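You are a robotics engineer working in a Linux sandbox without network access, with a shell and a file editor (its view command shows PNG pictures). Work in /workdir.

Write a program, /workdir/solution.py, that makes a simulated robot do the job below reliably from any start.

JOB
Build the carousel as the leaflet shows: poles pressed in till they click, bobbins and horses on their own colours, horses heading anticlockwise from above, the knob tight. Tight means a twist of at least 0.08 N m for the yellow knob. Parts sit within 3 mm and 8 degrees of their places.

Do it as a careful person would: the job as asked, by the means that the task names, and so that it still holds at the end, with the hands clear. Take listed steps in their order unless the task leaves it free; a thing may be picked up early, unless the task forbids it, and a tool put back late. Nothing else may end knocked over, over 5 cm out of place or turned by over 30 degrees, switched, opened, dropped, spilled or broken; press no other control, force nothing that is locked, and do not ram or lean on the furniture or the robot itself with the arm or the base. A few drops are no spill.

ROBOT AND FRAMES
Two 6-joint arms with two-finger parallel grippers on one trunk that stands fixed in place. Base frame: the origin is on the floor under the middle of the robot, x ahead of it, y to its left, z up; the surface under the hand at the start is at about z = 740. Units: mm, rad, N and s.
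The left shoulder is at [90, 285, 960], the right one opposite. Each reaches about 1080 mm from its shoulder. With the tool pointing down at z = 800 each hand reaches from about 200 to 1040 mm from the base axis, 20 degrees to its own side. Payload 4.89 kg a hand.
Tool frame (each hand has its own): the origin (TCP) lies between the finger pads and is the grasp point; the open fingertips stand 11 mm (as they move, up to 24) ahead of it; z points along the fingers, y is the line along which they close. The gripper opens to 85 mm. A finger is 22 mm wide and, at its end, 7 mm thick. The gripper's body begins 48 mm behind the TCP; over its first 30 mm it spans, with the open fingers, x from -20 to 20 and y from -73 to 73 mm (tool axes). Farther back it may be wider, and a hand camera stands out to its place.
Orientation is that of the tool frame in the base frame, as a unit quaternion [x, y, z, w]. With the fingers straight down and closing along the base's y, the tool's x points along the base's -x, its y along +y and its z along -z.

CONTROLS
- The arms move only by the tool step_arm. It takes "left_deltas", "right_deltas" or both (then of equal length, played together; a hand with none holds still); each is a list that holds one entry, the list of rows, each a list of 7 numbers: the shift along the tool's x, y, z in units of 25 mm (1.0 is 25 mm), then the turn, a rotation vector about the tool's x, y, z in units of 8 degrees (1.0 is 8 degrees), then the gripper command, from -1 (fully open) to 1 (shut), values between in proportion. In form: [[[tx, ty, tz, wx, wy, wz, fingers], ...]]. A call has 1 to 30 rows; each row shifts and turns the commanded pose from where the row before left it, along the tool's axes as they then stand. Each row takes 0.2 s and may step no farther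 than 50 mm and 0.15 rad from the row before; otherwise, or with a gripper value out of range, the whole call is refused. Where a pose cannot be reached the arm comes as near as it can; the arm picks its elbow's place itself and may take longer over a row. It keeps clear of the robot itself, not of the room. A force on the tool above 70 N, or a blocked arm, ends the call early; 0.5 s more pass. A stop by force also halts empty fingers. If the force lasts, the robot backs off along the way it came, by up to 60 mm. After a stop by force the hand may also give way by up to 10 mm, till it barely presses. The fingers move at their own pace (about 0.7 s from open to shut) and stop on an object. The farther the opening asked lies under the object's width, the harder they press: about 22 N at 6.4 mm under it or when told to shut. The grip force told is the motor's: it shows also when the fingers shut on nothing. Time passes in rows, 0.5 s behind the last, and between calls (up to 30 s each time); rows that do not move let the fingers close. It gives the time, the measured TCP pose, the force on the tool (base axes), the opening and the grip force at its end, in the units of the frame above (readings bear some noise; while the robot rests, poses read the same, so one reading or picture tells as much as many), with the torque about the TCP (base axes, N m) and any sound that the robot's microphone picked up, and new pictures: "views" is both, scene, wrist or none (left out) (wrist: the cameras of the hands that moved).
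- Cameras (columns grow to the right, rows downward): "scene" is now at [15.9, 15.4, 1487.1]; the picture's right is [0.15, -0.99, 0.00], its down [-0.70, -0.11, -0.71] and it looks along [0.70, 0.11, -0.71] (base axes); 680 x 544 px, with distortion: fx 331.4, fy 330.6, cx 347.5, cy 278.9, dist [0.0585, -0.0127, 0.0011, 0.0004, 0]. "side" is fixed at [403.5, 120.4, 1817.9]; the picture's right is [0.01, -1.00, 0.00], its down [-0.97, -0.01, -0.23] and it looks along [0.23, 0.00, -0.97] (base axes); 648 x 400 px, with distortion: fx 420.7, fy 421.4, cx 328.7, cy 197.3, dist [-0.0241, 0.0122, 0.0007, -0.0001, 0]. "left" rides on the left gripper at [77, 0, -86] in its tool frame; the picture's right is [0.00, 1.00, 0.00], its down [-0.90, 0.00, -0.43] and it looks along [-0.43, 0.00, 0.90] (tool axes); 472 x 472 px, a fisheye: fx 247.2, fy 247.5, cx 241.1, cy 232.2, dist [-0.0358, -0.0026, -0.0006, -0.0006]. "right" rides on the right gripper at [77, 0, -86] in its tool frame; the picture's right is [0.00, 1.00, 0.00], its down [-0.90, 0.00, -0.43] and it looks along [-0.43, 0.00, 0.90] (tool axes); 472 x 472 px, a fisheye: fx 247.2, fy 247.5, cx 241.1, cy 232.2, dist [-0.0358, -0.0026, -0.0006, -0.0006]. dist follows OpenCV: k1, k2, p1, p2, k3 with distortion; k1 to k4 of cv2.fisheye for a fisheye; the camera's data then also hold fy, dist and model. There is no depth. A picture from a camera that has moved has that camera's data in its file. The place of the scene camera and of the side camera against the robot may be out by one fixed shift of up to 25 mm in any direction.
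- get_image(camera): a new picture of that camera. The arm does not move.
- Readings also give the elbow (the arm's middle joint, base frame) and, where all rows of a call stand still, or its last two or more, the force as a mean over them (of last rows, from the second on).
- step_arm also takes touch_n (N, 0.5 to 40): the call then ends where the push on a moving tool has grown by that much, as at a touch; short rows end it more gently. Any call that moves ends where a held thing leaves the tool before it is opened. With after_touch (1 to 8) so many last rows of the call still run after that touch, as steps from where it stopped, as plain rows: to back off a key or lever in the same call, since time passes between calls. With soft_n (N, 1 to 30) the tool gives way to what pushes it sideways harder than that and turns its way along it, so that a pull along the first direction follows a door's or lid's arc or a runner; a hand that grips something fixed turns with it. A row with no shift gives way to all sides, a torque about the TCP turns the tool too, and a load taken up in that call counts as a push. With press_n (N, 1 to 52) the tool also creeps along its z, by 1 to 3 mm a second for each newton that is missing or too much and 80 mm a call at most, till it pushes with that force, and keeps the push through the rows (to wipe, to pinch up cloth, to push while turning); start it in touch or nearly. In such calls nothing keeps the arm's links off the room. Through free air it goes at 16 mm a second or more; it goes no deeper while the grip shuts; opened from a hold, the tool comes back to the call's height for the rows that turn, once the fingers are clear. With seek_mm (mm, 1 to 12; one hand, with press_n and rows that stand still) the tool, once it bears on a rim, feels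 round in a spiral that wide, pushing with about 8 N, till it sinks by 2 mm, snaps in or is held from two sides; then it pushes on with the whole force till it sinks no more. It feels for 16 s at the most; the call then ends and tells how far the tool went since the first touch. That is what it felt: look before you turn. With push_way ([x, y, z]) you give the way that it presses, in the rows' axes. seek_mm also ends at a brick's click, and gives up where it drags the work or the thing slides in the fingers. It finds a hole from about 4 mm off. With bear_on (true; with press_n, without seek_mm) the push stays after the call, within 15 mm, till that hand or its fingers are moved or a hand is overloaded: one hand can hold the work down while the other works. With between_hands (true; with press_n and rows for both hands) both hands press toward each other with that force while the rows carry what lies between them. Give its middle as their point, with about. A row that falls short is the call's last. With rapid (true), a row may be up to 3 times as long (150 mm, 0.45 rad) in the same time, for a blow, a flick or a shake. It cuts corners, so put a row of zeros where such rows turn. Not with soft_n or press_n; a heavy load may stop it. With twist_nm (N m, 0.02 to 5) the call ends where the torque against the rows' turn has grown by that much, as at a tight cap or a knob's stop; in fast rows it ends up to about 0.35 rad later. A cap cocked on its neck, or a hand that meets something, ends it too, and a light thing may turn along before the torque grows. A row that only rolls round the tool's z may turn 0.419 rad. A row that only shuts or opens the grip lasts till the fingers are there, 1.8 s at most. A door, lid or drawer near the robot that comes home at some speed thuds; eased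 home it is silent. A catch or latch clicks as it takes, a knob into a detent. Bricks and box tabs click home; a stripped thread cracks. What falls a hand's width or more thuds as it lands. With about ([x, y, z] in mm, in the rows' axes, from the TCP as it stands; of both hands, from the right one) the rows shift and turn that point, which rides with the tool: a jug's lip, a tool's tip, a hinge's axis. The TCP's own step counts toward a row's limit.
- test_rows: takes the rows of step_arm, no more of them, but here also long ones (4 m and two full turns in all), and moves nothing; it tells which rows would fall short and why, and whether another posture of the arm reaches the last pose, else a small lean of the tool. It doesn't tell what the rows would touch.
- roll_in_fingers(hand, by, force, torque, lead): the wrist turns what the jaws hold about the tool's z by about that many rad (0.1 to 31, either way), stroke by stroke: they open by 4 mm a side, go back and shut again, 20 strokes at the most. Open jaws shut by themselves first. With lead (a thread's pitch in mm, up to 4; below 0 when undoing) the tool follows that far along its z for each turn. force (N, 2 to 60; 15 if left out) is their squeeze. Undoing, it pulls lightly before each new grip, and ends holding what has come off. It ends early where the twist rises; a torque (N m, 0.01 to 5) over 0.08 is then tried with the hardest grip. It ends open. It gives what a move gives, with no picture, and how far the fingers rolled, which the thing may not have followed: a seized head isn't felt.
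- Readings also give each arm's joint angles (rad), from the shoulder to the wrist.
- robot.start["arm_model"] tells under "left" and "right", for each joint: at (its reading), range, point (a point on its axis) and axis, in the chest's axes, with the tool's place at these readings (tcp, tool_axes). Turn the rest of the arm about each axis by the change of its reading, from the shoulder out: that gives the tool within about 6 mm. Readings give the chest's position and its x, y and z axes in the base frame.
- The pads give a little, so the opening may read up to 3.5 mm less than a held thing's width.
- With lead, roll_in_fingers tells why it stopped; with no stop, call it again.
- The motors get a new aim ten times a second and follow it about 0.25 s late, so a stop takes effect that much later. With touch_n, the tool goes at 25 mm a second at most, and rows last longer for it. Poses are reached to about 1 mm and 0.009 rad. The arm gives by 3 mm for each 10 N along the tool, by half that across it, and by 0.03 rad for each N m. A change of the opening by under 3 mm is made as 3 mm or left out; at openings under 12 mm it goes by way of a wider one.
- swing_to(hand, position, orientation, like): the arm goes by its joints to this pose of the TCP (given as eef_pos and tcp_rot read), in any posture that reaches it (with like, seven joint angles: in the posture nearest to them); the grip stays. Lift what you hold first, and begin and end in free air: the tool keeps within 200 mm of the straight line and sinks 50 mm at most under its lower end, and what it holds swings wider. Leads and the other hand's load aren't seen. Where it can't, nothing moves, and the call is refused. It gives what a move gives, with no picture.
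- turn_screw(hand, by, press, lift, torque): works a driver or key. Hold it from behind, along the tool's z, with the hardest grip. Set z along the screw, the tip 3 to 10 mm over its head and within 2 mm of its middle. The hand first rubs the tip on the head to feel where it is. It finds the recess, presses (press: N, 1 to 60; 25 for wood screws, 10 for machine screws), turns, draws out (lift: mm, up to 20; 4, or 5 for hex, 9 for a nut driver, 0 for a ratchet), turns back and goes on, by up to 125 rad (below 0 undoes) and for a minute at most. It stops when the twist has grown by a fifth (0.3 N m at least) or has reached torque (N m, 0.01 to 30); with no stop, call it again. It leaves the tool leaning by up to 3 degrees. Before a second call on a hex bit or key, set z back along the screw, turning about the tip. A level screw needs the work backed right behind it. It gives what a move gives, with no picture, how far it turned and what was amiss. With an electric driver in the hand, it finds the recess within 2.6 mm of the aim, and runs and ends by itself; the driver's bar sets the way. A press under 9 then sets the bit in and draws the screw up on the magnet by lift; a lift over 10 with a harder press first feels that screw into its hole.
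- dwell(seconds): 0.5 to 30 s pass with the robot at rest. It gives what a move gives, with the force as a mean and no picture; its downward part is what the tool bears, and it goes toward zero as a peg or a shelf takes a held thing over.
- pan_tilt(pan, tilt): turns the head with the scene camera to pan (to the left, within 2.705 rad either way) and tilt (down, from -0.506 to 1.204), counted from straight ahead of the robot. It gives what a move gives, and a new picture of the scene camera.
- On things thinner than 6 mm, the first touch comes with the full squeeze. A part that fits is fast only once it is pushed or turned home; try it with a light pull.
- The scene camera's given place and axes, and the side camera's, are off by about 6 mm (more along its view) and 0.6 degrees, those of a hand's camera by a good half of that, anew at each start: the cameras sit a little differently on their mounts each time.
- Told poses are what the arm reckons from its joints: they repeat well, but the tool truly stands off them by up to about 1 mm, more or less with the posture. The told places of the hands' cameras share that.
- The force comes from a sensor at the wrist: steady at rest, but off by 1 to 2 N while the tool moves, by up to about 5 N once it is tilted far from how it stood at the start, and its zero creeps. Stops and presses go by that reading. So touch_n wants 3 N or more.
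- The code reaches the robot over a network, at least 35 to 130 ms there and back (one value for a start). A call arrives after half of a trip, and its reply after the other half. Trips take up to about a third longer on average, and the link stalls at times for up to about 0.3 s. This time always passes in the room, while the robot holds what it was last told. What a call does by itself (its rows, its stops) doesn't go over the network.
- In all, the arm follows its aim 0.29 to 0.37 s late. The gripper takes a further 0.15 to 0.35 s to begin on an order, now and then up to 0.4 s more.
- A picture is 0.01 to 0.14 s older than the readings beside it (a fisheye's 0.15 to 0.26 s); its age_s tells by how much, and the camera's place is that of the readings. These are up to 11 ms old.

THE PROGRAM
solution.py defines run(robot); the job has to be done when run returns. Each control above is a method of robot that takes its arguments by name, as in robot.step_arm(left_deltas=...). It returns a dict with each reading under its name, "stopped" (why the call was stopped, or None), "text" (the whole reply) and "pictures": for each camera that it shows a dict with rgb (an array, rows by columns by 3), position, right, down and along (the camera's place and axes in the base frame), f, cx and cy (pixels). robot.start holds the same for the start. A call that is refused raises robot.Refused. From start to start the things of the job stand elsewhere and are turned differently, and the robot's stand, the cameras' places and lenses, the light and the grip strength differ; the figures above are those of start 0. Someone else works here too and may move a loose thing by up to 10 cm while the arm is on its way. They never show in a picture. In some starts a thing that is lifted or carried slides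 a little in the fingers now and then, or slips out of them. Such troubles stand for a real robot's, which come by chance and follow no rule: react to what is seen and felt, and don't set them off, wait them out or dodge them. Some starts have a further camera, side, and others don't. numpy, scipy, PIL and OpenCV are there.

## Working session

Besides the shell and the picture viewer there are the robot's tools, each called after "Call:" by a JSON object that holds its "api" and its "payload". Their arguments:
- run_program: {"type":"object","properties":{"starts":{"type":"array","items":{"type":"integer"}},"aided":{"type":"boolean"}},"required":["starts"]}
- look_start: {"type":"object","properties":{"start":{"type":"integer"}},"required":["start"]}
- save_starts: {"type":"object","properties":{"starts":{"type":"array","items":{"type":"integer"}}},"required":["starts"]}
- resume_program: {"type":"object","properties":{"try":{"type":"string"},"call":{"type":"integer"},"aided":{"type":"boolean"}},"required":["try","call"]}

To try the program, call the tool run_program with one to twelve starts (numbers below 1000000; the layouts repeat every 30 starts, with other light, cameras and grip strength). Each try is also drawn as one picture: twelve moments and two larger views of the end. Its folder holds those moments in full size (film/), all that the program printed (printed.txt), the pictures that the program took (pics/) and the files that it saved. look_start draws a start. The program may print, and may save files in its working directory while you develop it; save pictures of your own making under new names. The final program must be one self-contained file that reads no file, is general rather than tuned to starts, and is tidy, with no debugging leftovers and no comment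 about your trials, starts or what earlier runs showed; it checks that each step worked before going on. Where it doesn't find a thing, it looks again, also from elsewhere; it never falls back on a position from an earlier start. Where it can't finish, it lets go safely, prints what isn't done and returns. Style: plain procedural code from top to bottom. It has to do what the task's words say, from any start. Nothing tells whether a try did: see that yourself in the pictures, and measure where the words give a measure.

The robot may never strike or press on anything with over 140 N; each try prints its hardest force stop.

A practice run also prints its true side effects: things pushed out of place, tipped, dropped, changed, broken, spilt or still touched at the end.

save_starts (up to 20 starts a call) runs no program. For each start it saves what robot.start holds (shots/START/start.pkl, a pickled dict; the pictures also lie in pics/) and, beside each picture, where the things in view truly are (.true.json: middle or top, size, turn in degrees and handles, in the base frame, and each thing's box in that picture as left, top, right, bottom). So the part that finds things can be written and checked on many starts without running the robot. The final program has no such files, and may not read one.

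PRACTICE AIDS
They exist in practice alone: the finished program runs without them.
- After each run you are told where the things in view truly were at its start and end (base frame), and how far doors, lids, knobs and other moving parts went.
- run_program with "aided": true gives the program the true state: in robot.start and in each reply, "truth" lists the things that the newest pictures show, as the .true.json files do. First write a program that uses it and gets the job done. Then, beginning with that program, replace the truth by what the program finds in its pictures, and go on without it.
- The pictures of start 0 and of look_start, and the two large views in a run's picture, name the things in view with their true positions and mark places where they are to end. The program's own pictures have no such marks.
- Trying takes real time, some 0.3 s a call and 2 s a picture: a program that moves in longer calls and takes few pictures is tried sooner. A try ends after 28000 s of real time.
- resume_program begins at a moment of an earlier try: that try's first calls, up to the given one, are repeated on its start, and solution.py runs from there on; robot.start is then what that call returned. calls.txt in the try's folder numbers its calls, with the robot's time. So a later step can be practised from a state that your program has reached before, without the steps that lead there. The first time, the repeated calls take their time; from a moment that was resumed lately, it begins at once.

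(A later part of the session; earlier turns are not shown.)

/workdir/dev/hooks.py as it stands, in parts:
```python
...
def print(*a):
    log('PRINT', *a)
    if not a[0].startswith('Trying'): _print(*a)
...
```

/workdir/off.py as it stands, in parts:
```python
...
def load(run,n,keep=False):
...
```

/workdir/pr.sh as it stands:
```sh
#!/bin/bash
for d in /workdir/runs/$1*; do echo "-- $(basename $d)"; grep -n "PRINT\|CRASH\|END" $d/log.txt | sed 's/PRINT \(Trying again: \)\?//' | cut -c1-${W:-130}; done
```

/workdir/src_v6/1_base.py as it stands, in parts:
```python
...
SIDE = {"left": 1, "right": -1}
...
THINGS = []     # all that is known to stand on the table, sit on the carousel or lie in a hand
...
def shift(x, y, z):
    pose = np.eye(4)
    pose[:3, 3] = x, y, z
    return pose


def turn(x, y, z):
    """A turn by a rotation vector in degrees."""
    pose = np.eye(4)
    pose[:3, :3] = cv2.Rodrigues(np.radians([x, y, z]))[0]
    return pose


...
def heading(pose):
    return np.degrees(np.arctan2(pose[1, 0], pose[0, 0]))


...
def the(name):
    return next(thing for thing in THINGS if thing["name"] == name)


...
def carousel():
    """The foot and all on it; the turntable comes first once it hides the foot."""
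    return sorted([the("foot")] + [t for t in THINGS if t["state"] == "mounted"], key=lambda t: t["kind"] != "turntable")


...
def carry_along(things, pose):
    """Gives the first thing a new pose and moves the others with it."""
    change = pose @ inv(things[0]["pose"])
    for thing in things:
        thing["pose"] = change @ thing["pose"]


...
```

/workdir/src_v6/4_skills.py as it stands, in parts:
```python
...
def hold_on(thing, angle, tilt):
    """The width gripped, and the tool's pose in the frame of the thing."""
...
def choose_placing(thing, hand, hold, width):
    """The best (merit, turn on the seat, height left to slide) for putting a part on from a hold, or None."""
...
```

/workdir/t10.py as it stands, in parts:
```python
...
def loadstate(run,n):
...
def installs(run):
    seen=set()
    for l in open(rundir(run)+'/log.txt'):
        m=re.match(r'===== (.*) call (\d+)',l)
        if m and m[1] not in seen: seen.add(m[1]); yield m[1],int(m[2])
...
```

Call:
{"api": "run_program", "payload": {"starts": [80,81,82,83,84,85,86,87,88,89]}}

```text
start 80: the program ran to its end; ended at 1755 s after 743 calls; force stops 0; side effects: none; picture: runs/029_start80/film.png
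truly, at the start (base frame, mm): carousel foot middle [618.0, 6.0, 853.0], turned -87.0 degrees; carousel turntable middle [665.0, 250.0, 758.0], turned -70.0 degrees; centre column middle [733.0, 464.0, 792.0], turned -57.0 degrees; red bobbin middle [512.0, -173.0, 750.0], turned -10.0 degrees; red horse middle [478.0, 249.0, 769.0], turned -8.0 degrees; yellow bobbin middle [464.0, -118.0, 761.0], turned -34.0 degrees; yellow horse middle [466.0, 111.0, 769.0], turned -174.0 degrees; green bobbin middle [776.0, -63.0, 753.0], turned 25.0 degrees; green horse middle [469.0, 360.0, 769.0], turned -136.0 degrees; purple bobbin middle [820.0, -345.0, 758.0], turned -86.0 degrees; purple horse middle [448.0, 34.0, 769.0], turned 58.0 degrees; orange bobbin middle [521.0, -275.0, 755.0], turned -126.0 degrees; orange horse middle [484.0, 182.0, 769.0], turned -47.0 degrees; striped canopy middle [672.0, -204.0, 766.0], turned -177.0 degrees; white pole middle [486.0, -373.0, 805.0], turned -84.0 degrees; white pole middle [524.0, -369.0, 805.0], turned -84.0 degrees
truly, at the end (base frame, mm): carousel foot middle [619.0, 7.0, 853.0], turned -87.0 degrees; carousel turntable middle [620.0, 7.0, 777.0], turned -9.0 degrees; centre column middle [620.0, 7.0, 848.0], turned -113.0 degrees; red bobbin middle [608.0, -61.0, 795.0], turned -17.0 degrees; red horse middle [611.0, -62.0, 821.0], turned -7.0 degrees; yellow bobbin middle [682.0, -25.0, 806.0], turned -33.0 degrees; yellow horse middle [683.0, -23.0, 843.0], turned 64.0 degrees; green bobbin middle [669.0, 56.0, 798.0], turned -2.0 degrees; green horse middle [668.0, 58.0, 827.0], turned 135.0 degrees; purple bobbin middle [589.0, 70.0, 803.0], turned -78.0 degrees; purple horse middle [587.0, 68.0, 837.0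], turned -151.0 degrees; orange bobbin middle [551.0, -3.0, 801.0], turned -104.0 degrees; orange horse middle [551.0, -5.0, 832.0], turned -80.0 degrees; striped canopy middle [619.0, 8.0, 926.0], turned 116.0 degrees; white pole middle [588.0, 70.0, 832.0], turned -22.0 degrees; white pole middle [551.0, -3.0, 832.0], turned -51.0 degrees
The carousel is built.

start 81: the program ran to its end; ended at 1717 s after 733 calls; force stops 0; side effects: none; picture: runs/029_start81/film.png
truly, at the start (base frame, mm): carousel foot middle [780.0, -135.0, 853.0], turned -90.0 degrees; carousel turntable middle [793.0, 113.0, 758.0], turned 91.0 degrees; centre column middle [933.0, 324.0, 792.0], turned -150.0 degrees; red bobbin middle [572.0, -469.0, 750.0], turned 52.0 degrees; red horse middle [615.0, -264.0, 769.0], turned -117.0 degrees; yellow bobbin middle [804.0, -402.0, 761.0], turned 149.0 degrees; yellow horse middle [605.0, -71.0, 769.0], turned -94.0 degrees; green bobbin middle [731.0, -299.0, 753.0], turned 171.0 degrees; green horse middle [740.0, 332.0, 769.0], turned 20.0 degrees; purple bobbin middle [653.0, -451.0, 758.0], turned -116.0 degrees; purple horse middle [627.0, 33.0, 769.0], turned -132.0 degrees; orange bobbin middle [549.0, -137.0, 755.0], turned 164.0 degrees; orange horse middle [591.0, 163.0, 769.0], turned 135.0 degrees; striped canopy middle [979.0, -349.0, 766.0], turned -7.0 degrees; white pole middle [658.0, -534.0, 805.0], turned -111.0 degrees; white pole middle [693.0, -547.0, 805.0], turned -111.0 degrees
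truly, at the end (base frame, mm): carousel foot middle [780.0, -135.0, 853.0], turned -90.0 degrees; carousel turntable middle [780.0, -136.0, 777.0], turned 149.0 degrees; centre column middle [780.0, -136.0, 848.0], turned -180.0 degrees; red horse middle [814.0, -74.0, 821.0], turned 148.0 degrees; yellow bobbin middle [734.0, -82.0, 806.0], turned 166.0 degrees; yellow horse middle [732.0, -84.0, 843.0], turned -139.0 degrees; green bobbin middle [715.0, -162.0, 798.0], turned -135.0 degrees; green horse middle [716.0, -165.0, 827.0], turned -65.0 degrees; purple bobbin middle [786.0, -205.0, 803.0], turned -139.0 degrees; purple horse middle [788.0, -205.0, 837.0], turned 8.0 degrees; orange bobbin middle [848.0, -151.0, 801.0], turned 149.0 degrees; orange horse middle [848.0, -149.0, 832.0], turned 79.0 degrees; striped canopy middle [780.0, -135.0, 926.0], turned -21.0 degrees; white pole middle [816.0, -76.0, 832.0], turned -81.0 degrees; white pole middle [734.0, -83.0, 832.0], turned -89.0 degrees; white pole middle [716.0, -163.0, 832.0], turned -97.0 degrees
The carousel is built.

start 82: the program ran to its end; ended at 1719 s after 698 calls; force stops 0; side effects: none; picture: runs/029_start82/film.png
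truly, at the start (base frame, mm): carousel foot middle [623.0, 28.0, 853.0], turned -88.0 degrees; carousel turntable middle [697.0, 304.0, 758.0], turned 89.0 degrees; centre column middle [526.0, 525.0, 792.0], turned 107.0 degrees; red bobbin middle [782.0, 34.0, 750.0], turned -115.0 degrees; red horse middle [429.0, 70.0, 769.0], turned 117.0 degrees; yellow bobbin middle [502.0, -441.0, 761.0], turned 41.0 degrees; yellow horse middle [443.0, 242.0, 769.0], turned 114.0 degrees; green bobbin middle [513.0, -384.0, 753.0], turned 8.0 degrees; green horse middle [633.0, 484.0, 769.0], turned 97.0 degrees; purple bobbin middle [421.0, -242.0, 758.0], turned -110.0 degrees; purple horse middle [467.0, -31.0, 769.0], turned 126.0 degrees; orange bobbin middle [449.0, -303.0, 755.0], turned -1.0 degrees; orange horse middle [456.0, 149.0, 769.0], turned -20.0 degrees; striped canopy middle [643.0, -187.0, 766.0], turned -83.0 degrees; white pole middle [628.0, -376.0, 805.0], turned -91.0 degrees; white pole middle [666.0, -377.0, 805.0], turned -91.0 degrees
truly, at the end (base frame, mm): carousel foot middle [624.0, 27.0, 853.0], turned -99.0 degrees; carousel turntable middle [624.0, 27.0, 777.0], turned -156.0 degrees; centre column middle [624.0, 27.0, 848.0], turned 50.0 degrees; red bobbin middle [595.0, 91.0, 795.0], turned -121.0 degrees; red horse middle [592.0, 90.0, 821.0], turned -156.0 degrees; yellow bobbin middle [554.0, 19.0, 806.0], turned 76.0 degrees; yellow horse middle [554.0, 16.0, 843.0], turned -84.0 degrees; green bobbin middle [610.0, -42.0, 798.0], turned 13.0 degrees; green horse middle [612.0, -42.0, 827.0], turned -10.0 degrees; purple bobbin middle [684.0, -7.0, 803.0], turned -102.0 degrees; purple horse middle [685.0, -6.0, 837.0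], turned 63.0 degrees; orange bobbin middle [675.0, 74.0, 801.0], turned -8.0 degrees; orange horse middle [673.0, 76.0, 832.0], turned 133.0 degrees; striped canopy middle [623.0, 28.0, 926.0], turned -130.0 degrees; white pole middle [685.0, -7.0, 832.0], turned -70.0 degrees; white pole middle [675.0, 75.0, 832.0], turned -58.0 degrees
The carousel is built.

start 83: the program ran to its end; ended at 1713 s after 738 calls; force stops 0; side effects: none; picture: runs/029_start83/film.png
truly, at the start (base frame, mm): carousel foot middle [757.0, -40.0, 853.0], turned -90.0 degrees; carousel turntable middle [749.0, 186.0, 758.0], turned -108.0 degrees; centre column middle [691.0, 456.0, 792.0], turned 59.0 degrees; red bobbin middle [517.0, 182.0, 750.0], turned 12.0 degrees; red horse middle [671.0, 378.0, 769.0], turned -113.0 degrees; yellow bobbin middle [551.0, -178.0, 761.0], turned 39.0 degrees; yellow horse middle [549.0, -108.0, 769.0], turned -37.0 degrees; green bobbin middle [596.0, -514.0, 753.0], turned 55.0 degrees; green horse middle [759.0, 382.0, 769.0], turned -63.0 degrees; purple bobbin middle [541.0, -494.0, 758.0], turned 33.0 degrees; purple horse middle [574.0, 79.0, 769.0], turned -176.0 degrees; orange bobbin middle [569.0, 5.0, 755.0], turned -132.0 degrees; orange horse middle [853.0, 407.0, 769.0], turned -60.0 degrees; striped canopy middle [732.0, -259.0, 766.0], turned -89.0 degrees; white pole middle [671.0, -417.0, 805.0], turned -89.0 degrees; white pole middle [709.0, -416.0, 805.0], turned -89.0 degrees
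truly, at the end (base frame, mm): carousel foot middle [758.0, -40.0, 853.0], turned -91.0 degrees; carousel turntable middle [758.0, -41.0, 777.0], turned -73.0 degrees; centre column middle [758.0, -41.0, 848.0], turned 10.0 degrees; red bobbin middle [691.0, -62.0, 795.0], turned 91.0 degrees; red horse middle [691.0, -64.0, 821.0], turned -71.0 degrees; yellow bobbin middle [757.0, -111.0, 806.0], turned 50.0 degrees; yellow horse middle [759.0, -111.0, 843.0], turned 2.0 degrees; green bobbin middle [823.0, -63.0, 798.0], turned 95.0 degrees; green horse middle [825.0, -61.0, 827.0], turned 71.0 degrees; purple bobbin middle [800.0, 16.0, 803.0], turned 82.0 degrees; purple horse middle [797.0, 17.0, 837.0], turned 143.0 degrees; orange bobbin middle [718.0, 16.0, 801.0], turned -107.0 degrees; orange horse middle [716.0, 14.0, 832.0], turned -143.0 degrees; striped canopy middle [757.0, -40.0, 926.0], turned -163.0 degrees; white pole middle [691.0, -62.0, 832.0], turned -42.0 degrees; white pole middle [757.0, -111.0, 832.0], turned -51.0 degrees
The carousel is built.

start 84: the program ran to its end; ended at 1718 s after 707 calls; force stops 0; side effects: none; picture: runs/029_start84/film.png
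truly, at the start (base frame, mm): carousel foot middle [694.0, 21.0, 853.0], turned -90.0 degrees; carousel turntable middle [717.0, 252.0, 758.0], turned -74.0 degrees; centre column middle [724.0, 532.0, 792.0], turned -82.0 degrees; red bobbin middle [538.0, 17.0, 750.0], turned 121.0 degrees; red horse middle [543.0, 141.0, 769.0], turned 11.0 degrees; yellow bobbin middle [464.0, -322.0, 761.0], turned 61.0 degrees; yellow horse middle [531.0, 228.0, 769.0], turned 141.0 degrees; green bobbin middle [578.0, -267.0, 753.0], turned -112.0 degrees; green horse middle [524.0, 463.0, 769.0], turned 177.0 degrees; purple bobbin middle [549.0, 94.0, 758.0], turned 27.0 degrees; purple horse middle [468.0, 161.0, 769.0], turned -87.0 degrees; orange bobbin middle [511.0, -152.0, 755.0], turned -60.0 degrees; orange horse middle [796.0, 432.0, 769.0], turned -5.0 degrees; striped canopy middle [720.0, -187.0, 766.0], turned -90.0 degrees; white pole middle [546.0, -417.0, 805.0], turned -74.0 degrees; white pole middle [583.0, -407.0, 805.0], turned -74.0 degrees
truly, at the end (base frame, mm): carousel foot middle [694.0, 21.0, 853.0], turned -90.0 degrees; carousel turntable middle [693.0, 21.0, 777.0], turned -75.0 degrees; centre column middle [693.0, 21.0, 848.0], turned -131.0 degrees; red bobbin middle [625.0, 1.0, 795.0], turned 109.0 degrees; red horse middle [627.0, 0.0, 821.0], turned -74.0 degrees; yellow bobbin middle [690.0, -49.0, 806.0], turned 101.0 degrees; yellow horse middle [692.0, -49.0, 843.0], turned -1.0 degrees; green bobbin middle [758.0, -4.0, 798.0], turned -116.0 degrees; green horse middle [759.0, -2.0, 827.0], turned 71.0 degrees; purple bobbin middle [737.0, 75.0, 803.0], turned 22.0 degrees; purple horse middle [735.0, 77.0, 837.0],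 turned 139.0 degrees; orange bobbin middle [655.0, 80.0, 801.0], turned -52.0 degrees; orange horse middle [653.0, 78.0, 832.0], turned -145.0 degrees; striped canopy middle [693.0, 21.0, 926.0], turned -164.0 degrees; white pole middle [626.0, 2.0, 832.0], turned -24.0 degrees; white pole middle [690.0, -49.0, 832.0], turned -53.0 degrees
The carousel is built.

start 85: the program ran to its end; ended at 1858 s after 786 calls; force stops 0; side effects: none; picture: runs/029_start85/film.png
truly, at the start (base frame, mm): carousel foot middle [810.0, -42.0, 853.0], turned -87.0 degrees; carousel turntable middle [815.0, 191.0, 758.0], turned -69.0 degrees; centre column middle [596.0, 330.0, 792.0], turned -52.0 degrees; red bobbin middle [559.0, -320.0, 750.0], turned -81.0 degrees; red horse middle [617.0, 182.0, 769.0], turned -3.0 degrees; yellow bobbin middle [612.0, -330.0, 761.0], turned 37.0 degrees; yellow horse middle [604.0, -109.0, 769.0], turned -131.0 degrees; green bobbin middle [680.0, -110.0, 753.0], turned 155.0 degrees; green horse middle [639.0, 448.0, 769.0], turned 104.0 degrees; purple bobbin middle [618.0, -437.0, 758.0], turned 91.0 degrees; purple horse middle [625.0, -16.0, 769.0], turned 13.0 degrees; orange bobbin middle [611.0, -249.0, 755.0], turned 140.0 degrees; orange horse middle [845.0, 452.0, 769.0], turned 22.0 degrees; striped canopy middle [765.0, -265.0, 766.0], turned -85.0 degrees; white pole middle [706.0, -463.0, 805.0], turned -94.0 degrees; white pole middle [743.0, -466.0, 805.0], turned -94.0 degrees
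truly, at the end (base frame, mm): carousel foot middle [811.0, -42.0, 853.0], turned -87.0 degrees; carousel turntable middle [811.0, -43.0, 777.0], turned -74.0 degrees; centre column middle [811.0, -43.0, 848.0], turned -83.0 degrees; red bobbin middle [743.0, -63.0, 795.0], turned -113.0 degrees; red horse middle [744.0, -64.0, 821.0], turned -72.0 degrees; yellow bobbin middle [809.0, -113.0, 806.0], turned 76.0 degrees; yellow horse middle [811.0, -113.0, 843.0], turned 0.0 degrees; green bobbin middle [877.0, -66.0, 798.0], turned -125.0 degrees; green horse middle [877.0, -64.0, 827.0], turned 72.0 degrees; purple bobbin middle [853.0, 12.0, 803.0], turned 66.0 degrees; purple horse middle [851.0, 14.0, 837.0], turned 142.0 degrees; orange bobbin middle [771.0, 15.0, 801.0], turned 142.0 degrees; orange horse middle [769.0, 14.0, 832.0], turned -146.0 degrees; striped canopy middle [810.0, -42.0, 926.0], turned -124.0 degrees; white pole middle [744.0, -63.0, 832.0], turned -43.0 degrees; white pole middle [809.0, -113.0, 832.0], turned -51.0 degrees
The carousel is built.

start 86: the program ran to its end; ended at 1707 s after 705 calls; force stops 0; side effects: none; picture: runs/029_start86/film.png
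truly, at the start (base frame, mm): carousel foot middle [580.0, -85.0, 853.0], turned -90.0 degrees; carousel turntable middle [631.0, 223.0, 758.0], turned -88.0 degrees; centre column middle [701.0, 394.0, 792.0], turned -112.0 degrees; red bobbin middle [498.0, -317.0, 750.0], turned -169.0 degrees; red horse middle [460.0, 204.0, 769.0], turned -114.0 degrees; yellow bobbin middle [387.0, -255.0, 761.0], turned -54.0 degrees; yellow horse middle [698.0, 35.0, 769.0], turned -10.0 degrees; green bobbin middle [533.0, -217.0, 753.0], turned -176.0 degrees; green horse middle [507.0, 430.0, 769.0], turned 151.0 degrees; purple bobbin middle [383.0, -390.0, 758.0], turned 126.0 degrees; purple horse middle [458.0, -237.0, 769.0], turned -143.0 degrees; orange bobbin middle [445.0, -510.0, 755.0], turned 114.0 degrees; orange horse middle [395.0, 365.0, 769.0], turned -40.0 degrees; striped canopy middle [665.0, -310.0, 766.0], turned 177.0 degrees; white pole middle [502.0, -503.0, 805.0], turned -83.0 degrees; white pole middle [540.0, -499.0, 805.0], turned -83.0 degrees
truly, at the end (base frame, mm): carousel foot middle [581.0, -84.0, 853.0], turned -90.0 degrees; carousel turntable middle [580.0, -84.0, 777.0], turned -70.0 degrees; centre column middle [580.0, -84.0, 848.0], turned -150.0 degrees; red bobbin middle [515.0, -109.0, 795.0], turned -139.0 degrees; red horse middle [516.0, -111.0, 821.0], turned -70.0 degrees; yellow bobbin middle [583.0, -155.0, 806.0], turned -30.0 degrees; yellow horse middle [586.0, -154.0, 843.0], turned 2.0 degrees; green bobbin middle [648.0, -104.0, 798.0], turned -169.0 degrees; green horse middle [648.0, -100.0, 827.0], turned 76.0 degrees; purple horse middle [616.0, -25.0, 837.0], turned 146.0 degrees; orange bobbin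 middle [537.0, -30.0, 801.0], turned -169.0 degrees; orange horse middle [535.0, -30.0, 832.0], turned -142.0 degrees; striped canopy middle [581.0, -84.0, 926.0], turned 120.0 degrees; white pole middle [515.0, -109.0, 832.0], turned -39.0 degrees; white pole middle [583.0, -154.0, 832.0], turned -48.0 degrees; white pole middle [648.0, -103.0, 832.0], turned -56.0 degrees
The carousel is built.

start 87: the program ran to its end; ended at 1842 s after 861 calls; force stops 0; side effects: none; picture: runs/029_start87/film.png
truly, at the start (base frame, mm): carousel foot middle [668.0, 36.0, 853.0], turned 93.0 degrees; carousel turntable middle [676.0, 249.0, 758.0], turned -4.0 degrees; centre column middle [598.0, 393.0, 792.0], turned -150.0 degrees; red bobbin middle [456.0, -259.0, 750.0], turned 108.0 degrees; red horse middle [444.0, 135.0, 769.0], turned 142.0 degrees; yellow bobbin middle [524.0, -175.0, 761.0], turned -54.0 degrees; yellow horse middle [592.0, -170.0, 769.0], turned 89.0 degrees; green bobbin middle [515.0, 52.0, 753.0], turned -169.0 degrees; green horse middle [471.0, 296.0, 769.0], turned -45.0 degrees; purple bobbin middle [524.0, -520.0, 758.0], turned 25.0 degrees; purple horse middle [472.0, -136.0, 769.0], turned -99.0 degrees; orange bobbin middle [598.0, -275.0, 755.0], turned 23.0 degrees; orange horse middle [520.0, 423.0, 769.0], turned 67.0 degrees; striped canopy middle [776.0, -182.0, 766.0], turned -92.0 degrees; white pole middle [564.0, -420.0, 805.0], turned -90.0 degrees; white pole middle [602.0, -420.0, 805.0], turned -90.0 degrees
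truly, at the end (base frame, mm): carousel foot middle [668.0, 35.0, 853.0], turned 93.0 degrees; carousel turntable middle [668.0, 35.0, 777.0], turned 7.0 degrees; centre column middle [668.0, 35.0, 848.0], turned -175.0 degrees; red bobbin middle [676.0, -34.0, 795.0], turned 112.0 degrees; red horse middle [678.0, -34.0, 821.0], turned 8.0 degrees; yellow bobbin middle [737.0, 22.0, 806.0], turned -40.0 degrees; yellow horse middle [736.0, 23.0, 843.0], turned 81.0 degrees; green bobbin middle [702.0, 96.0, 798.0], turned 177.0 degrees; green horse middle [699.0, 97.0, 827.0], turned 151.0 degrees; purple bobbin middle [620.0, 87.0, 803.0], turned 55.0 degrees; purple horse middle [618.0, 85.0, 837.0], turned -138.0 degrees; orange bobbin middle [604.0, 6.0, 801.0], turned 37.0 degrees; orange horse middle [605.0, 3.0, 832.0], turned -66.0 degrees; striped canopy middle [668.0, 35.0, 926.0], turned -155.0 degrees; white pole middle [604.0, 6.0, 832.0], turned -48.0 degrees; white pole middle [676.0, -34.0, 832.0], turned -37.0 degrees
The carousel is built.

start 88: the program ran to its end; ended at 1722 s after 751 calls; force stops 0; side effects: none; picture: runs/029_start88/film.png
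truly, at the start (base frame, mm): carousel foot middle [639.0, -108.0, 853.0], turned 10.0 degrees; carousel turntable middle [765.0, 171.0, 758.0], turned -180.0 degrees; centre column middle [666.0, 430.0, 792.0], turned -148.0 degrees; red bobbin middle [583.0, 38.0, 750.0], turned -136.0 degrees; red horse middle [511.0, 70.0, 769.0], turned -100.0 degrees; yellow bobbin middle [620.0, -564.0, 761.0], turned -33.0 degrees; yellow horse middle [847.0, 0.0, 769.0], turned -70.0 degrees; green bobbin middle [578.0, -508.0, 753.0], turned 165.0 degrees; green horse middle [891.0, 375.0, 769.0], turned -170.0 degrees; purple bobbin middle [579.0, -438.0, 758.0], turned -162.0 degrees; purple horse middle [574.0, 247.0, 769.0], turned 166.0 degrees; orange bobbin middle [546.0, -239.0, 755.0], turned 123.0 degrees; orange horse middle [597.0, 105.0, 769.0], turned -132.0 degrees; striped canopy middle [928.0, -241.0, 766.0], turned -1.0 degrees; white pole middle [671.0, -398.0, 805.0], turned -127.0 degrees; white pole middle [701.0, -421.0, 805.0], turned -127.0 degrees
truly, at the end (base frame, mm): carousel foot middle [639.0, -108.0, 853.0], turned 10.0 degrees; carousel turntable middle [639.0, -108.0, 777.0], turned -149.0 degrees; centre column middle [639.0, -108.0, 848.0], turned 163.0 degrees; red bobbin middle [602.0, -48.0, 795.0], turned -143.0 degrees; red horse middle [601.0, -49.0, 821.0], turned -149.0 degrees; yellow bobbin middle [571.0, -123.0, 806.0], turned 12.0 degrees; yellow horse middle [571.0, -126.0, 843.0], turned -77.0 degrees; green bobbin middle [632.0, -178.0, 798.0], turned -176.0 degrees; green horse middle [635.0, -179.0, 827.0], turned -5.0 degrees; purple horse middle [704.0, -134.0, 837.0], turned 67.0 degrees; orange horse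 middle [683.0, -54.0, 832.0], turned 139.0 degrees; striped canopy middle [639.0, -109.0, 926.0], turned 1.0 degrees; white pole middle [603.0, -48.0, 832.0], turned -98.0 degrees; white pole middle [571.0, -124.0, 832.0], turned -107.0 degrees; white pole middle [632.0, -178.0, 832.0], turned -136.0 degrees; white pole middle [703.0, -136.0, 832.0], turned -104.0 degrees
The carousel is built.

start 89: the program ran to its end; ended at 1984 s after 870 calls; force stops 0; side effects: none; picture: runs/029_start89/film.png
truly, at the start (base frame, mm): carousel foot middle [700.0, -81.0, 853.0], turned -90.0 degrees; carousel turntable middle [711.0, 187.0, 758.0], turned -174.0 degrees; centre column middle [544.0, 399.0, 792.0], turned 157.0 degrees; red bobbin middle [525.0, 105.0, 750.0], turned 151.0 degrees; red horse middle [531.0, 165.0, 769.0], turned -154.0 degrees; yellow bobbin middle [595.0, -210.0, 761.0], turned -176.0 degrees; yellow horse middle [504.0, 323.0, 769.0], turned 49.0 degrees; green bobbin middle [580.0, -446.0, 753.0], turned 156.0 degrees; green horse middle [697.0, 431.0, 769.0], turned -119.0 degrees; purple bobbin middle [461.0, -341.0, 758.0], turned 90.0 degrees; purple horse middle [539.0, -80.0, 769.0], turned 52.0 degrees; orange bobbin middle [467.0, -151.0, 755.0], turned 98.0 degrees; orange horse middle [689.0, 338.0, 769.0], turned -13.0 degrees; striped canopy middle [930.0, -224.0, 766.0], turned 84.0 degrees; white pole middle [676.0, -482.0, 805.0], turned -103.0 degrees; white pole middle [713.0, -490.0, 805.0], turned -103.0 degrees
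truly, at the end (base frame, mm): carousel foot middle [700.0, -82.0, 853.0], turned -90.0 degrees; carousel turntable middle [700.0, -82.0, 777.0], turned -154.0 degrees; centre column middle [700.0, -82.0, 848.0], turned 112.0 degrees; red bobbin middle [669.0, -19.0, 795.0], turned 102.0 degrees; red horse middle [667.0, -19.0, 821.0], turned -154.0 degrees; yellow bobbin middle [630.0, -92.0, 806.0], turned -138.0 degrees; yellow horse middle [631.0, -93.0, 843.0], turned -80.0 degrees; green bobbin middle [688.0, -150.0, 798.0], turned -137.0 degrees; green horse middle [689.0, -151.0, 827.0], turned -7.0 degrees; purple bobbin middle [762.0, -115.0, 803.0], turned 127.0 degrees; purple horse middle [762.0, -113.0, 837.0], turned 64.0 degrees; orange bobbin middle [750.0, -33.0, 801.0], turned 85.0 degrees; orange horse middle [748.0, -31.0, 832.0], turned 134.0 degrees; striped canopy middle [700.0, -81.0, 926.0], turned 136.0 degrees; white pole middle [669.0, -19.0, 832.0], turned -103.0 degrees; white pole middle [631.0, -91.0, 832.0], turned -53.0 degrees
The carousel is built.
```

```bash
cd /workdir; ./pr.sh 029 | grep -v "END\|is built"; grep -h -o "heard: [a-z, ]*" runs/02[7-9]*/log.txt | sort | uniq -c; grep -h tighten runs/029_start82/log.txt | cut -c100-260; sed -n 86,96p runs/027_start68/log.txt | cut -c1-170; grep -l "PRINT.*\(was: foot\|carousel does not\|was: turntable\)" runs/0[12]*/log.txt | while read f; do echo $f $(grep "=====\|PRINT.*\(was: foot\|carousel does not\|was: turntable\)" $f | grep -B1 PRINT | head -2 | tr '\n' ' '); done
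```

```text
-- 029_start80
148:the column slipped out of the fingers.
-- 029_start81
-- 029_start82
-- 029_start83
333:not where it was: red bobbin.
-- 029_start84
-- 029_start85
-- 029_start86
68:not where it was: turntable.
-- 029_start87
856:the purple horse did not go on.
863:the purple horse is not quite where it was.
-- 029_start88
420:the purple bobbin slipped out of the fingers.
-- 029_start89
364:not where it was: red bobbin.
533:the purple bobbin slipped out of the fingers.
    149 heard: snap
[623.2  27.2 985.4] F [ 0.2  2.2 -0.3] Mz -0.020 w 43.9 g 0.1 fingers rolled: 15.708 | strokes: 6
[623.7  27.2 983.8] F [-0.2  1.5 -0.5] Mz -0.020 w 43.9 g 0.1 fingers rolled: 15.708 | strokes: 6
[623.5  27.5 983.8] F [ 0.   1.8 -0.8] Mz -0.010 w 43.7 g 0.0 fingers rolled: 1.152 | strokes: 3 | stopped: the twist at the wrist rose to the torque asked for
#93 t223 pick/settle r 3  [784.3 118.9 804.7] F [ 0.3  0.7 -1.1] Mz -0.040 w 58.0 g 0.0 
#94 t225 pick/lower r 7 {'touch_n': 5} [784.5 118.8 779.9] F [ 0.4  0.5 -0.4] Mz -0.020 w 58.0 g 0.1 
#95 t227 pick/set_fingers r 2  [784.4 118.7 779.9] F [0.1 0.9 0.2] Mz 0.000 w 37.5 g 27.9 
#97 t230 rise/move r 4  [784.1 118.8 795.2] F [-0.1  1.1 -3.6] Mz -0.120 w 37.5 g 27.7 
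#98 t236 travel/move r 25  [ 824.6    1.9 1025.5] F [-0.5  0.9 -3.4] Mz -0.100 w 37.5 g 27.4 
   fit turntable held 1 pics [100] share 0.89 moved [-0.3  0.2  0.3] [ 0.4 -0.  -0.1] at [828.5   7.6 986.1] lean 0.5 
   fit foot loose 1 pics [100] share 0.04 moved [-1.3 -6.5  0.1] [ 0. -0.  0.] at [783.  -95.3 740.1] lean 0.0 
   search foot 0.89 [ 832. -112.  740.] lean 0  dt 0.1
PRINT Trying again: the carousel does not stand as it did.
===== turntable call 100 real 319
#101 t240 travel/move r 6  [ 875.6  -23.9 1025.1] F [-0.6  0.4 -3.3] Mz -0.070 w 37.5 g 27.6 
runs/017_start10/log.txt PRINT Trying again: not where it was: foot.
runs/020_start8/log.txt ===== turntable call 47 real 179 PRINT Trying again: the carousel does not stand as it did.
runs/021_start19/log.txt ===== turntable call 47 real 163 PRINT Trying again: not where it was: turntable.
runs/021_start3/log.txt ===== turntable call 47 real 152 PRINT Trying again: not where it was: turntable.
runs/021_start7/log.txt ===== turntable call 47 real 157 PRINT Trying again: not where it was: turntable.
runs/023_start38/log.txt ===== knob call 775 real 1570 PRINT Trying again: the carousel does not stand as it did.
runs/027_start61/log.txt PRINT Trying again: not where it was: foot.
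runs/027_start68/log.txt ===== turntable call 83 real 293 PRINT Trying again: the carousel does not stand as it did.
runs/028_start70/log.txt PRINT Trying again: not where it was: foot.
runs/028_start76/log.txt ===== turntable call 47 real 244 PRINT Trying again: not where it was: turntable.
runs/029_start86/log.txt ===== turntable call 47 real 270 PRINT Trying again: not where it was: turntable.
```

```bash
cd /workdir && cat > t13.py <<'EOF'
from t10 import *
run='029_start85'
ins=list(installs(run))
def feasible(t):
    for tilt,ang in ([(a,b) for a in (0,15,-15,28,-28) for b in (0,180)] if t['kind']=='horse' else [(a,0) for a in {"turntable": (41, -53), "pole": (0, 20, -20)}.get(t['kind'], (0, 20, 40))]):
        w,hold=hold_on(t,ang,tilt)
        for h in SIDE:
            if choose_placing(t,h,hold,w): return True
    return False
for y in (int(sys.argv[1]),):
  for d in (815,825,835,845,855):
    x=60+np.sqrt(d*d-(420-abs(y))**2); bad=[]
    for a in (0,18,36,54):
        b=[]
        for name,n in ins:
            if name in('turntable','column','canopy','knob') and a: continue
            loadstate(run,n); t=the(name)
            for o in THINGS:
                if o['state']=='loose' and o is not t and o['kind']!='foot': o['state']='unseen'
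            f=the('foot'); g=[f]+[o for o in carousel() if o is not f]
            carry_along(g,shift(x,y,740)@turn(0,0,heading(f['pose'])+a))
            if not feasible(t): b.append(name)
        bad.append(b)
    print(y,d,round(x),bad,flush=True)
EOF
(timeout 280 python3 t13.py 0; timeout 280 python3 t13.py -100) > o1.txt & (timeout 280 python3 t13.py -50; timeout 280 python3 t13.py -160) > o2.txt; wait; cat o1.txt o2.txt; python3 -c "
import json,numpy as np
F=json.load(open('dev/feet.json')); print(sorted(round(np.hypot(v[0]-60,420-abs(v[1]))) for v in F.values()))"
```

```text
0 815 758 [[], [], [], []]
0 825 770 [[], [], [], []]
0 835 782 [[], [], [], []]
0 845 793 [[], [], [], []]
0 855 805 [['knob'], [], [], []]
-100 815 810 [[], [], [], []]
-100 825 820 [[], [], [], []]
-100 835 831 [[], [], ['green horse'], []]
-100 845 842 [[], [], ['green horse'], []]
-100 855 853 [['knob'], ['green bobbin', 'green horse'], ['green horse'], []]
-50 815 786 [[], [], [], []]
-50 825 797 [[], [], [], []]
-50 835 809 [[], [], [], []]
-50 845 820 [[], [], [], []]
-50 855 831 [['knob'], [], [], []]
-160 815 832 [[], [], ['green horse'], []]
-160 825 843 [[], [], ['green horse'], []]
-160 835 853 [[], [], ['green bobbin', 'green horse'], []]
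-160 845 864 [[], ['green bobbin', 'green horse'], ['green bobbin', 'green horse'], []]
-160 855 875 [['knob'], ['green bobbin', 'green horse'], ['green bobbin', 'green horse'], ['green horse']]
[619, 655, 658, 673, 678, 686, 695, 705, 712, 719, 720, 724, 724, 741, 744, 749, 756, 765, 765, 768, 771, 774, 779, 782, 782, 794, 796, 805, 808, 840]
```

```bash
cd /workdir; ls; wc src/*; cat mk.sh; cat src/1_base.py
```

```text
__pycache__
cal7.pkl
cols.py
crop.py
dev
dims.py
dims2.py
dims3.py
dims4.py
dims5.py
e.py
e1.py
e2.py
e3.py
e4.py
ed.py
geo.py
he.py
heldstat.py
inst.pkl
lg.sh
mk.sh
mos.py
o1.txt
o2.txt
off.py
pics
pr.sh
runs
shots
slides.py
solution.py
src
src_v1
src_v2
src_v3
src_v4
src_v5
src_v6
start0
summ.py
t1.py
t10.py
t11.py
t12.py
t13.py
t2.py
t3.py
t4.py
t5.py
t6.py
t7.py
t8.py
t9.py
v.png
v2.png
  311  1784 13525 src/1_base.py
  444  2877 23256 src/2_vision.py
  276  1578 12037 src/3_motion.py
  686  4001 32345 src/4_skills.py
 1717 10240 81163 total
#!/bin/bash
# mk.sh [final | dev [run call]]
cd /workdir
cat src/[1-9]_*.py > solution.py
if [ "$1" != final ]; then
  if [ -n "$2" ]; then echo "RESUME=('$2',$3)" >> solution.py; else echo "RESUME=None" >> solution.py; fi
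  cat dev/hooks.py >> solution.py
  [ -f dev/extra.py ] && cat dev/extra.py >> solution.py
fi
python3 -m py_compile solution.py
"""Builds the toy carousel: turntable, column, poles, bobbins, horses, canopy, knob.

Every thing on the table, and the hand itself, is modelled as a few convex solids. The same models
serve to find the things in pictures, to measure their places and to keep the arms clear of them.
Lengths are in mm; a pose is a 4 x 4 matrix in the base frame unless its name says otherwise.
"""
import functools
import itertools

import cv2
import numpy as np
from numpy.linalg import inv, norm
from scipy.ndimage import gaussian_filter1d
from scipy.spatial import ConvexHull
from scipy.spatial.transform import Rotation

TABLE = 740.0
SIDE = {"left": 1, "right": -1}
BOBBIN_HEIGHT = {"red": 20.0, "green": 25.5, "orange": 31.0, "purple": 36.5, "yellow": 42.0}
SOCKET_CIRCLE = 70.0
SOCKET_TOP = 26.0
POLE_LENGTH = 122.0
POLE_SEAT = 12.0
BELLY = 13.0
AXLE_TOP = 225.5
SEAT = {"turntable": 19.5, "column": 55.5, "canopy": 160.0, "knob": 212.0}     # heights on the axle
THREAD_PITCH = 1.25
KNOB_TWIST = 0.15
CAMERA, CAMERA_AXIS = (77, 0, -86), (-0.43, 0, 0.9)      # in the tool frame
ORDER = ("turntable", "column", "pole", "bobbin", "horse", "canopy", "knob")
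SMALL = ("column", "pole", "bobbin", "horse", "knob")

# Range of hue (degrees) and least saturation, in a picture balanced on the grey table.
HUES = {"red": (-20, 12, 0.28), "orange": (12, 35, 0.40), "wood": (24, 52, 0.22),
        "yellow": (40, 72, 0.33), "green": (92, 148, 0.22), "teal": (160, 194, 0.25),
        "blue": (205, 242, 0.28), "purple": (248, 300, 0.22)}
ALIKE = {"orange": ("wood",), "yellow": ("wood",), "wood": ("orange", "yellow")}

THINGS = []     # all that is known to stand on the table, sit on the carousel or lie in a hand
STATE = {}      # the robot, its last readings, what each hand was last told, the cameras' corrections


class Setback(Exception):
    """A step did not work; the text says what was seen or felt."""


# ---------------------------------------------------------------- poses

def shift(x, y, z):
    pose = np.eye(4)
    pose[:3, 3] = x, y, z
    return pose


def turn(x, y, z):
    """A turn by a rotation vector in degrees."""
    pose = np.eye(4)
    pose[:3, :3] = cv2.Rodrigues(np.radians([x, y, z]))[0]
    return pose


def twist(six):
    return shift(*six[:3]) @ turn(*six[3:])


def apply(pose, points):
    return np.asarray(points, float) @ pose[:3, :3].T + pose[:3, 3]


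def raised(pose, height):
    return shift(0, 0, height) @ pose


def turn_vector(pose):
    return np.degrees(Rotation.from_matrix(pose[:3, :3]).as_rotvec())


def heading(pose):
    return np.degrees(np.arctan2(pose[1, 0], pose[0, 0]))


def lean(pose):
    return np.degrees(np.arccos(np.clip(pose[2, 2], -1, 1)))


def upright(pose):
    return shift(*pose[:3, 3]) @ turn(0, 0, heading(pose))


def apart(a, b):
    """The level distance between two poses."""
    return norm(a[:2, 3] - b[:2, 3])


def wrap(degrees):
    return (degrees + 180) % 360 - 180


# ---------------------------------------------------------------- models

def solid(colour, corners, spacing=2.5):
    """A convex piece. Each edge sample holds its place, its direction and its two faces' normals."""
    corners = np.array(corners, float)
    hull = ConvexHull(corners)
    normals = hull.equations[:, :3]
    edges = []
    for face, others in enumerate(hull.neighbors):
        for k, other in enumerate(others):
            if face < other and normals[face] @ normals[other] < 0.99995:
                a, b = corners[np.delete(hull.simplices[face], k)]
                count = max(1, round(norm(b - a) / spacing))
                edges += [[a + (b - a) * (i + 0.5) / count, (b - a) / norm(b - a), normals[face], normals[other]]
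                          for i in range(count)]
    faces = corners[hull.simplices]
    areas = norm(np.cross(faces[:, 1] - faces[:, 0], faces[:, 2] - faces[:, 0]), axis=1) / 2
    chance = np.random.default_rng(0)
    drawn = faces[chance.choice(len(faces), int(areas.sum() / spacing ** 2 / 5), p=areas / areas.sum())]
    skin = np.einsum("nk,nkj->nj", chance.dirichlet([1, 1, 1], len(drawn)), drawn)
    centre = corners.mean(0)
    return {"colour": colour, "corners": corners, "planes": np.unique(hull.equations.round(5), axis=0),
            "edges": np.array(edges), "skin": skin, "centre": centre,
            "radius": norm(corners - centre, axis=1).max()}


def circle(radius, z, x=0.0, y=0.0, count=24):
    angles = np.arange(count) * 2 * np.pi / count
    return np.c_[x + radius * np.cos(angles), y + radius * np.sin(angles), np.full(count, z)]


def turned(colour, profile, x=0.0, y=0.0, spacing=2.5):
    """A round solid from (radius, height) pairs."""
    count = 72 if profile[0][0] > 50 else 24
    return solid(colour, np.vstack([circle(r, z, x, y, count) for r, z in profile]), spacing)


def slab(colour, outline, thickness, spacing=2.5):
    """A flat solid from an outline of (x, z) pairs."""
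    return solid(colour, [(x, s * thickness / 2, z) for x, z in outline for s in (-1, 1)], spacing)


def hole(radius, z, x=0.0, y=0.0, facing=1):
    """Edge samples for the rim of a hole."""
    inward = -circle(1, 0)
    up = np.array([0, 0, facing])
    return np.stack([circle(radius, z, x, y), np.cross(inward, up), up + 0.01 * inward, 0.01 * inward - up], 1)


def outside(piece, points):
    """How far points lie outside a solid (never more than the true distance)."""
    return (points @ piece["planes"][:, :3].T + piece["planes"][:, 3]).max(-1)


def shape(solids, holes=()):
    edges = list(holes)
    for piece in solids:
        keep = np.ones(len(piece["edges"]), bool)
        for other in solids:
            if other is not piece and other["colour"] == piece["colour"]:
                keep &= outside(other, piece["edges"][:, 0]) > 0.1
        edges.append(piece["edges"][keep])
    cloud = np.vstack([part for s in solids for part in (s["corners"], s["edges"][:, 0], s["skin"])])
    cloud = cloud[np.unique((cloud / 4).round(), axis=0, return_index=True)[1]]
    return {"solids": solids, "edges": np.vstack(edges), "cloud": cloud,
            "corners": np.vstack([s["corners"] for s in solids]), "middle": (cloud.min(0) + cloud.max(0)) / 2}


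def socket_place(index):
    return turn(0, 0, 72 * index) @ shift(SOCKET_CIRCLE, 0, 0)


def turntable_shape(colours=()):
    solids = [turned("wood", [(97.8, 0), (97.8, 12)]), turned("wood", [(18.8, 12), (18.8, 36)])]
    holes = [hole(6.5, 36)]
    for index, colour in enumerate(colours):
        x, y = socket_place(index)[:2, 3]
        solids.append(turned(colour, [(13, 12), (13, SOCKET_TOP)], x, y))
        holes.append(hole(6.7, SOCKET_TOP, x, y))
    return shape(solids, holes)


def tube_shape(colour, radius, height):
    profile = [(radius - 0.9, 0), (radius, 0.9), (radius, height - 0.7), (radius - 0.7, height)]
    return shape([turned(colour, profile)], [hole(6.6, height), hole(6.6, 0, facing=-1)])


def horse_shape(colour):
    """The bore is the z axis and the horse heads along x."""
    return shape([slab(colour, [(-26, 14), (25.5, 14), (26.5, 22), (25, 36), (-20, 36), (-26, 31)], 19.5),
                  slab(colour, [(14.5, 14), (16, 0), (24, 0), (25.5, 14)], 19.5),
                  slab(colour, [(-14.5, 14), (-18, 0), (-26.5, 0), (-26, 14)], 19.5),
                  slab(colour, [(12.5, 36), (16, 50.5), (19, 55.5), (22, 57), (27.5, 45.5), (26, 36)], 16.4),
                  slab(colour, [(22, 53.5), (26, 55), (38.5, 45.5), (36, 40.5), (26, 44)], 16.4),
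                  slab("white", [(-26, 33), (-31.5, 30), (-33.5, 14), (-26, 21)], 5.5)], [hole(6.8, 36)])


def canopy_shape():
    solids = [turned("white", [(17, 29), (17, 52)])]
    rings = [circle(r, z, count=72) for r, z in ((97.9, 0), (97.9, 7), (16, 30))]
    for stripe in range(12):
        sector = np.arange(6 * stripe, 6 * stripe + 7) % 72
        corners = np.vstack([ring[sector] for ring in rings] + [[0, 0, 0], [0, 0, 30]])
        solids.append(solid("white" if stripe % 2 else "red", corners, 4))
    return shape(solids, [hole(6.4, 52)])


def new_thing(kind, colour, model):
    """A thing's state is "unseen", "loose", "held" or "mounted"; it is "fast" once it is known to sit right."""
    name = f"{colour} {kind}" if kind in ("bobbin", "horse") else kind
    thing = {"kind": kind, "colour": colour, "name": name, "shape": model, "pose": np.eye(4),
             "state": "unseen", "fast": False}
    THINGS.append(thing)
    return thing


def list_things():
    """Large things come first, so that they are known when the small ones are looked for."""
    THINGS.clear()
    new_thing("foot", "blue", shape([turned("blue", [(85, 0), (85, 15.5), (82.5, 18)]),
                                     turned("white", [(22, 18), (22, 20)]),
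                                     turned("wood", [(6, 20), (6, 211), (4.5, 213.5)]),
                                     turned("steel", [(3.8, 213.5), (3.8, AXLE_TOP)])]))
    new_thing("canopy", "red", canopy_shape())
    new_thing("turntable", "wood", turntable_shape())
    new_thing("leaflet", "paper", shape([slab("paper", [(0, 0), (150, 261), (152, 260), (2, 0)], 426, 8),
                                         slab("white", [(2, 0), (152, 260), (200, 0)], 426, 30)]))
    new_thing("rack", "wood", shape([slab("wood", [(-95, 0), (95, 0), (95, 4), (-95, 4)], 60),
                                     slab("wood", [(-95, 4), (95, 4), (95, 30), (-95, 30)], 40)]))
    new_thing("column", "teal", tube_shape("teal", 18, 104))
    for colour in BOBBIN_HEIGHT:
        new_thing("horse", colour, horse_shape(colour))
    new_thing("knob", "yellow", shape([turned("yellow", [(14.9, 0), (14.9, 18), (5.8, 28)])],
                                      [hole(4.3, 0, facing=-1)]))
    for colour, height in BOBBIN_HEIGHT.items():
        new_thing("bobbin", colour, tube_shape(colour, 11, height))
    for slot in range(5):
        profile = [(4.8, 0), (5.9, 1.2), (5.9, POLE_LENGTH - 1.2), (4.8, POLE_LENGTH)]
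        pole = new_thing("pole", "white", shape([turned("white", profile, spacing=6)]))
        pole.update(slot=slot, socket=slot, pose=shift(38 * (slot - 2), 0, 4))
    for pose in STATE["neighbours"]:        # room for the leaflets on the tables to either side
        room = shape([slab("paper", [(0, 0), (150, 275), (400, 275), (400, 0)], 500, 10)])
        new_thing("neighbour", "paper", room).update(state="loose", pose=pose)


def the(name):
    return next(thing for thing in THINGS if thing["name"] == name)


def parts(kinds):
    return [thing for kind in kinds for thing in THINGS if thing["kind"] == kind]


def standing(but=()):
    """The things whose places are known and that no hand holds."""
    return [t for t in THINGS if t["state"] in ("loose", "mounted") and not any(t is b for b in but)]


def middle(thing):
    return apply(thing["pose"], thing["shape"]["middle"])


def on_its_side(thing):
    return abs(thing["pose"][2, 1]) > 0.7 if thing["kind"] == "horse" else lean(thing["pose"]) > 45


def upended(thing):
    """The pose of a round thing with its two ends exchanged."""
    return thing["pose"] @ shift(0, 0, thing["shape"]["corners"][:, 2].max()) @ turn(180, 0, 0)


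def carousel():
    """The foot and all on it; the turntable comes first once it hides the foot."""
    return sorted([the("foot")] + [t for t in THINGS if t["state"] == "mounted"], key=lambda t: t["kind"] != "turntable")


def company(thing):
    """The thing that shows best where this one is, followed by all that moves together with it."""
    if thing["kind"] == "rack" or "slot" in thing:
        return [the("rack")] + [t for t in THINGS if "slot" in t]
    return carousel() if thing["kind"] == "foot" or thing["state"] == "mounted" else [thing]


def carry_along(things, pose):
    """Gives the first thing a new pose and moves the others with it."""
    change = pose @ inv(things[0]["pose"])
    for thing in things:
        thing["pose"] = change @ thing["pose"]


def fingertip(opening):
    """How far the fingertips stand ahead of the TCP."""
    return np.sqrt(57.15 ** 2 - (opening / 2 - 4.9) ** 2) - 32.7


@functools.lru_cache(None)
def hand_shape(opening):
    """The gripper with its camera, in the tool frame."""
    pad, tip = opening / 2, fingertip(opening)
    knuckle_y, knuckle_z = np.interp(opening, [0, 42, 85], [54.5, 59, 62]), np.interp(opening, [0, 85], [-60, -84])
    finger = [(11, [(pad, tip), (pad + 7, tip), (pad + 14.5, tip - 7), (pad + 14.5, tip - 40), (pad, tip - 40)]),
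              (13.5, [(pad + 1, tip - 38), (pad + 14, tip - 38), (pad + 28, tip - 44), (pad + 31, tip - 50),
                      (knuckle_y + 6, knuckle_z + 2), (knuckle_y + 5, knuckle_z - 5), (35, -92)]),
              (19.5, [(pad + 1, tip - 39), (pad + 14, tip - 40), (pad + 14, tip - 48), (19, -88), (7, -84)])]
    solids = [solid("black", [(x, side * y, z) for y, z in outline for x in (-half, half)], 6)
              for half, outline in finger for side in (-1, 1)]
    palm = [(15, 27, -48), (20, 42, -78), (30, 38, -100)]
    solids.append(solid("black", [(a * x, b * y, z) for x, y, z in palm for a in (-1, 1) for b in (-1, 1)], 6))
    solids.append(solid("black", np.vstack([circle(39.5, z, count=12) for z in (-98, -200)]), 20))
    solids.append(slab("black", [(-56, -82), (-20, -82), (-20, -122), (-56, -122)], 36, 20))
    camera = [slab("black", [(63, -93), (89, -82), (101, -105), (76, -117)], 28, 20),
              slab("black", [(35, -112), (70, -100), (76, -114), (35, -130)], 20, 20)]
    return {"solids": solids, "camera": camera}
```

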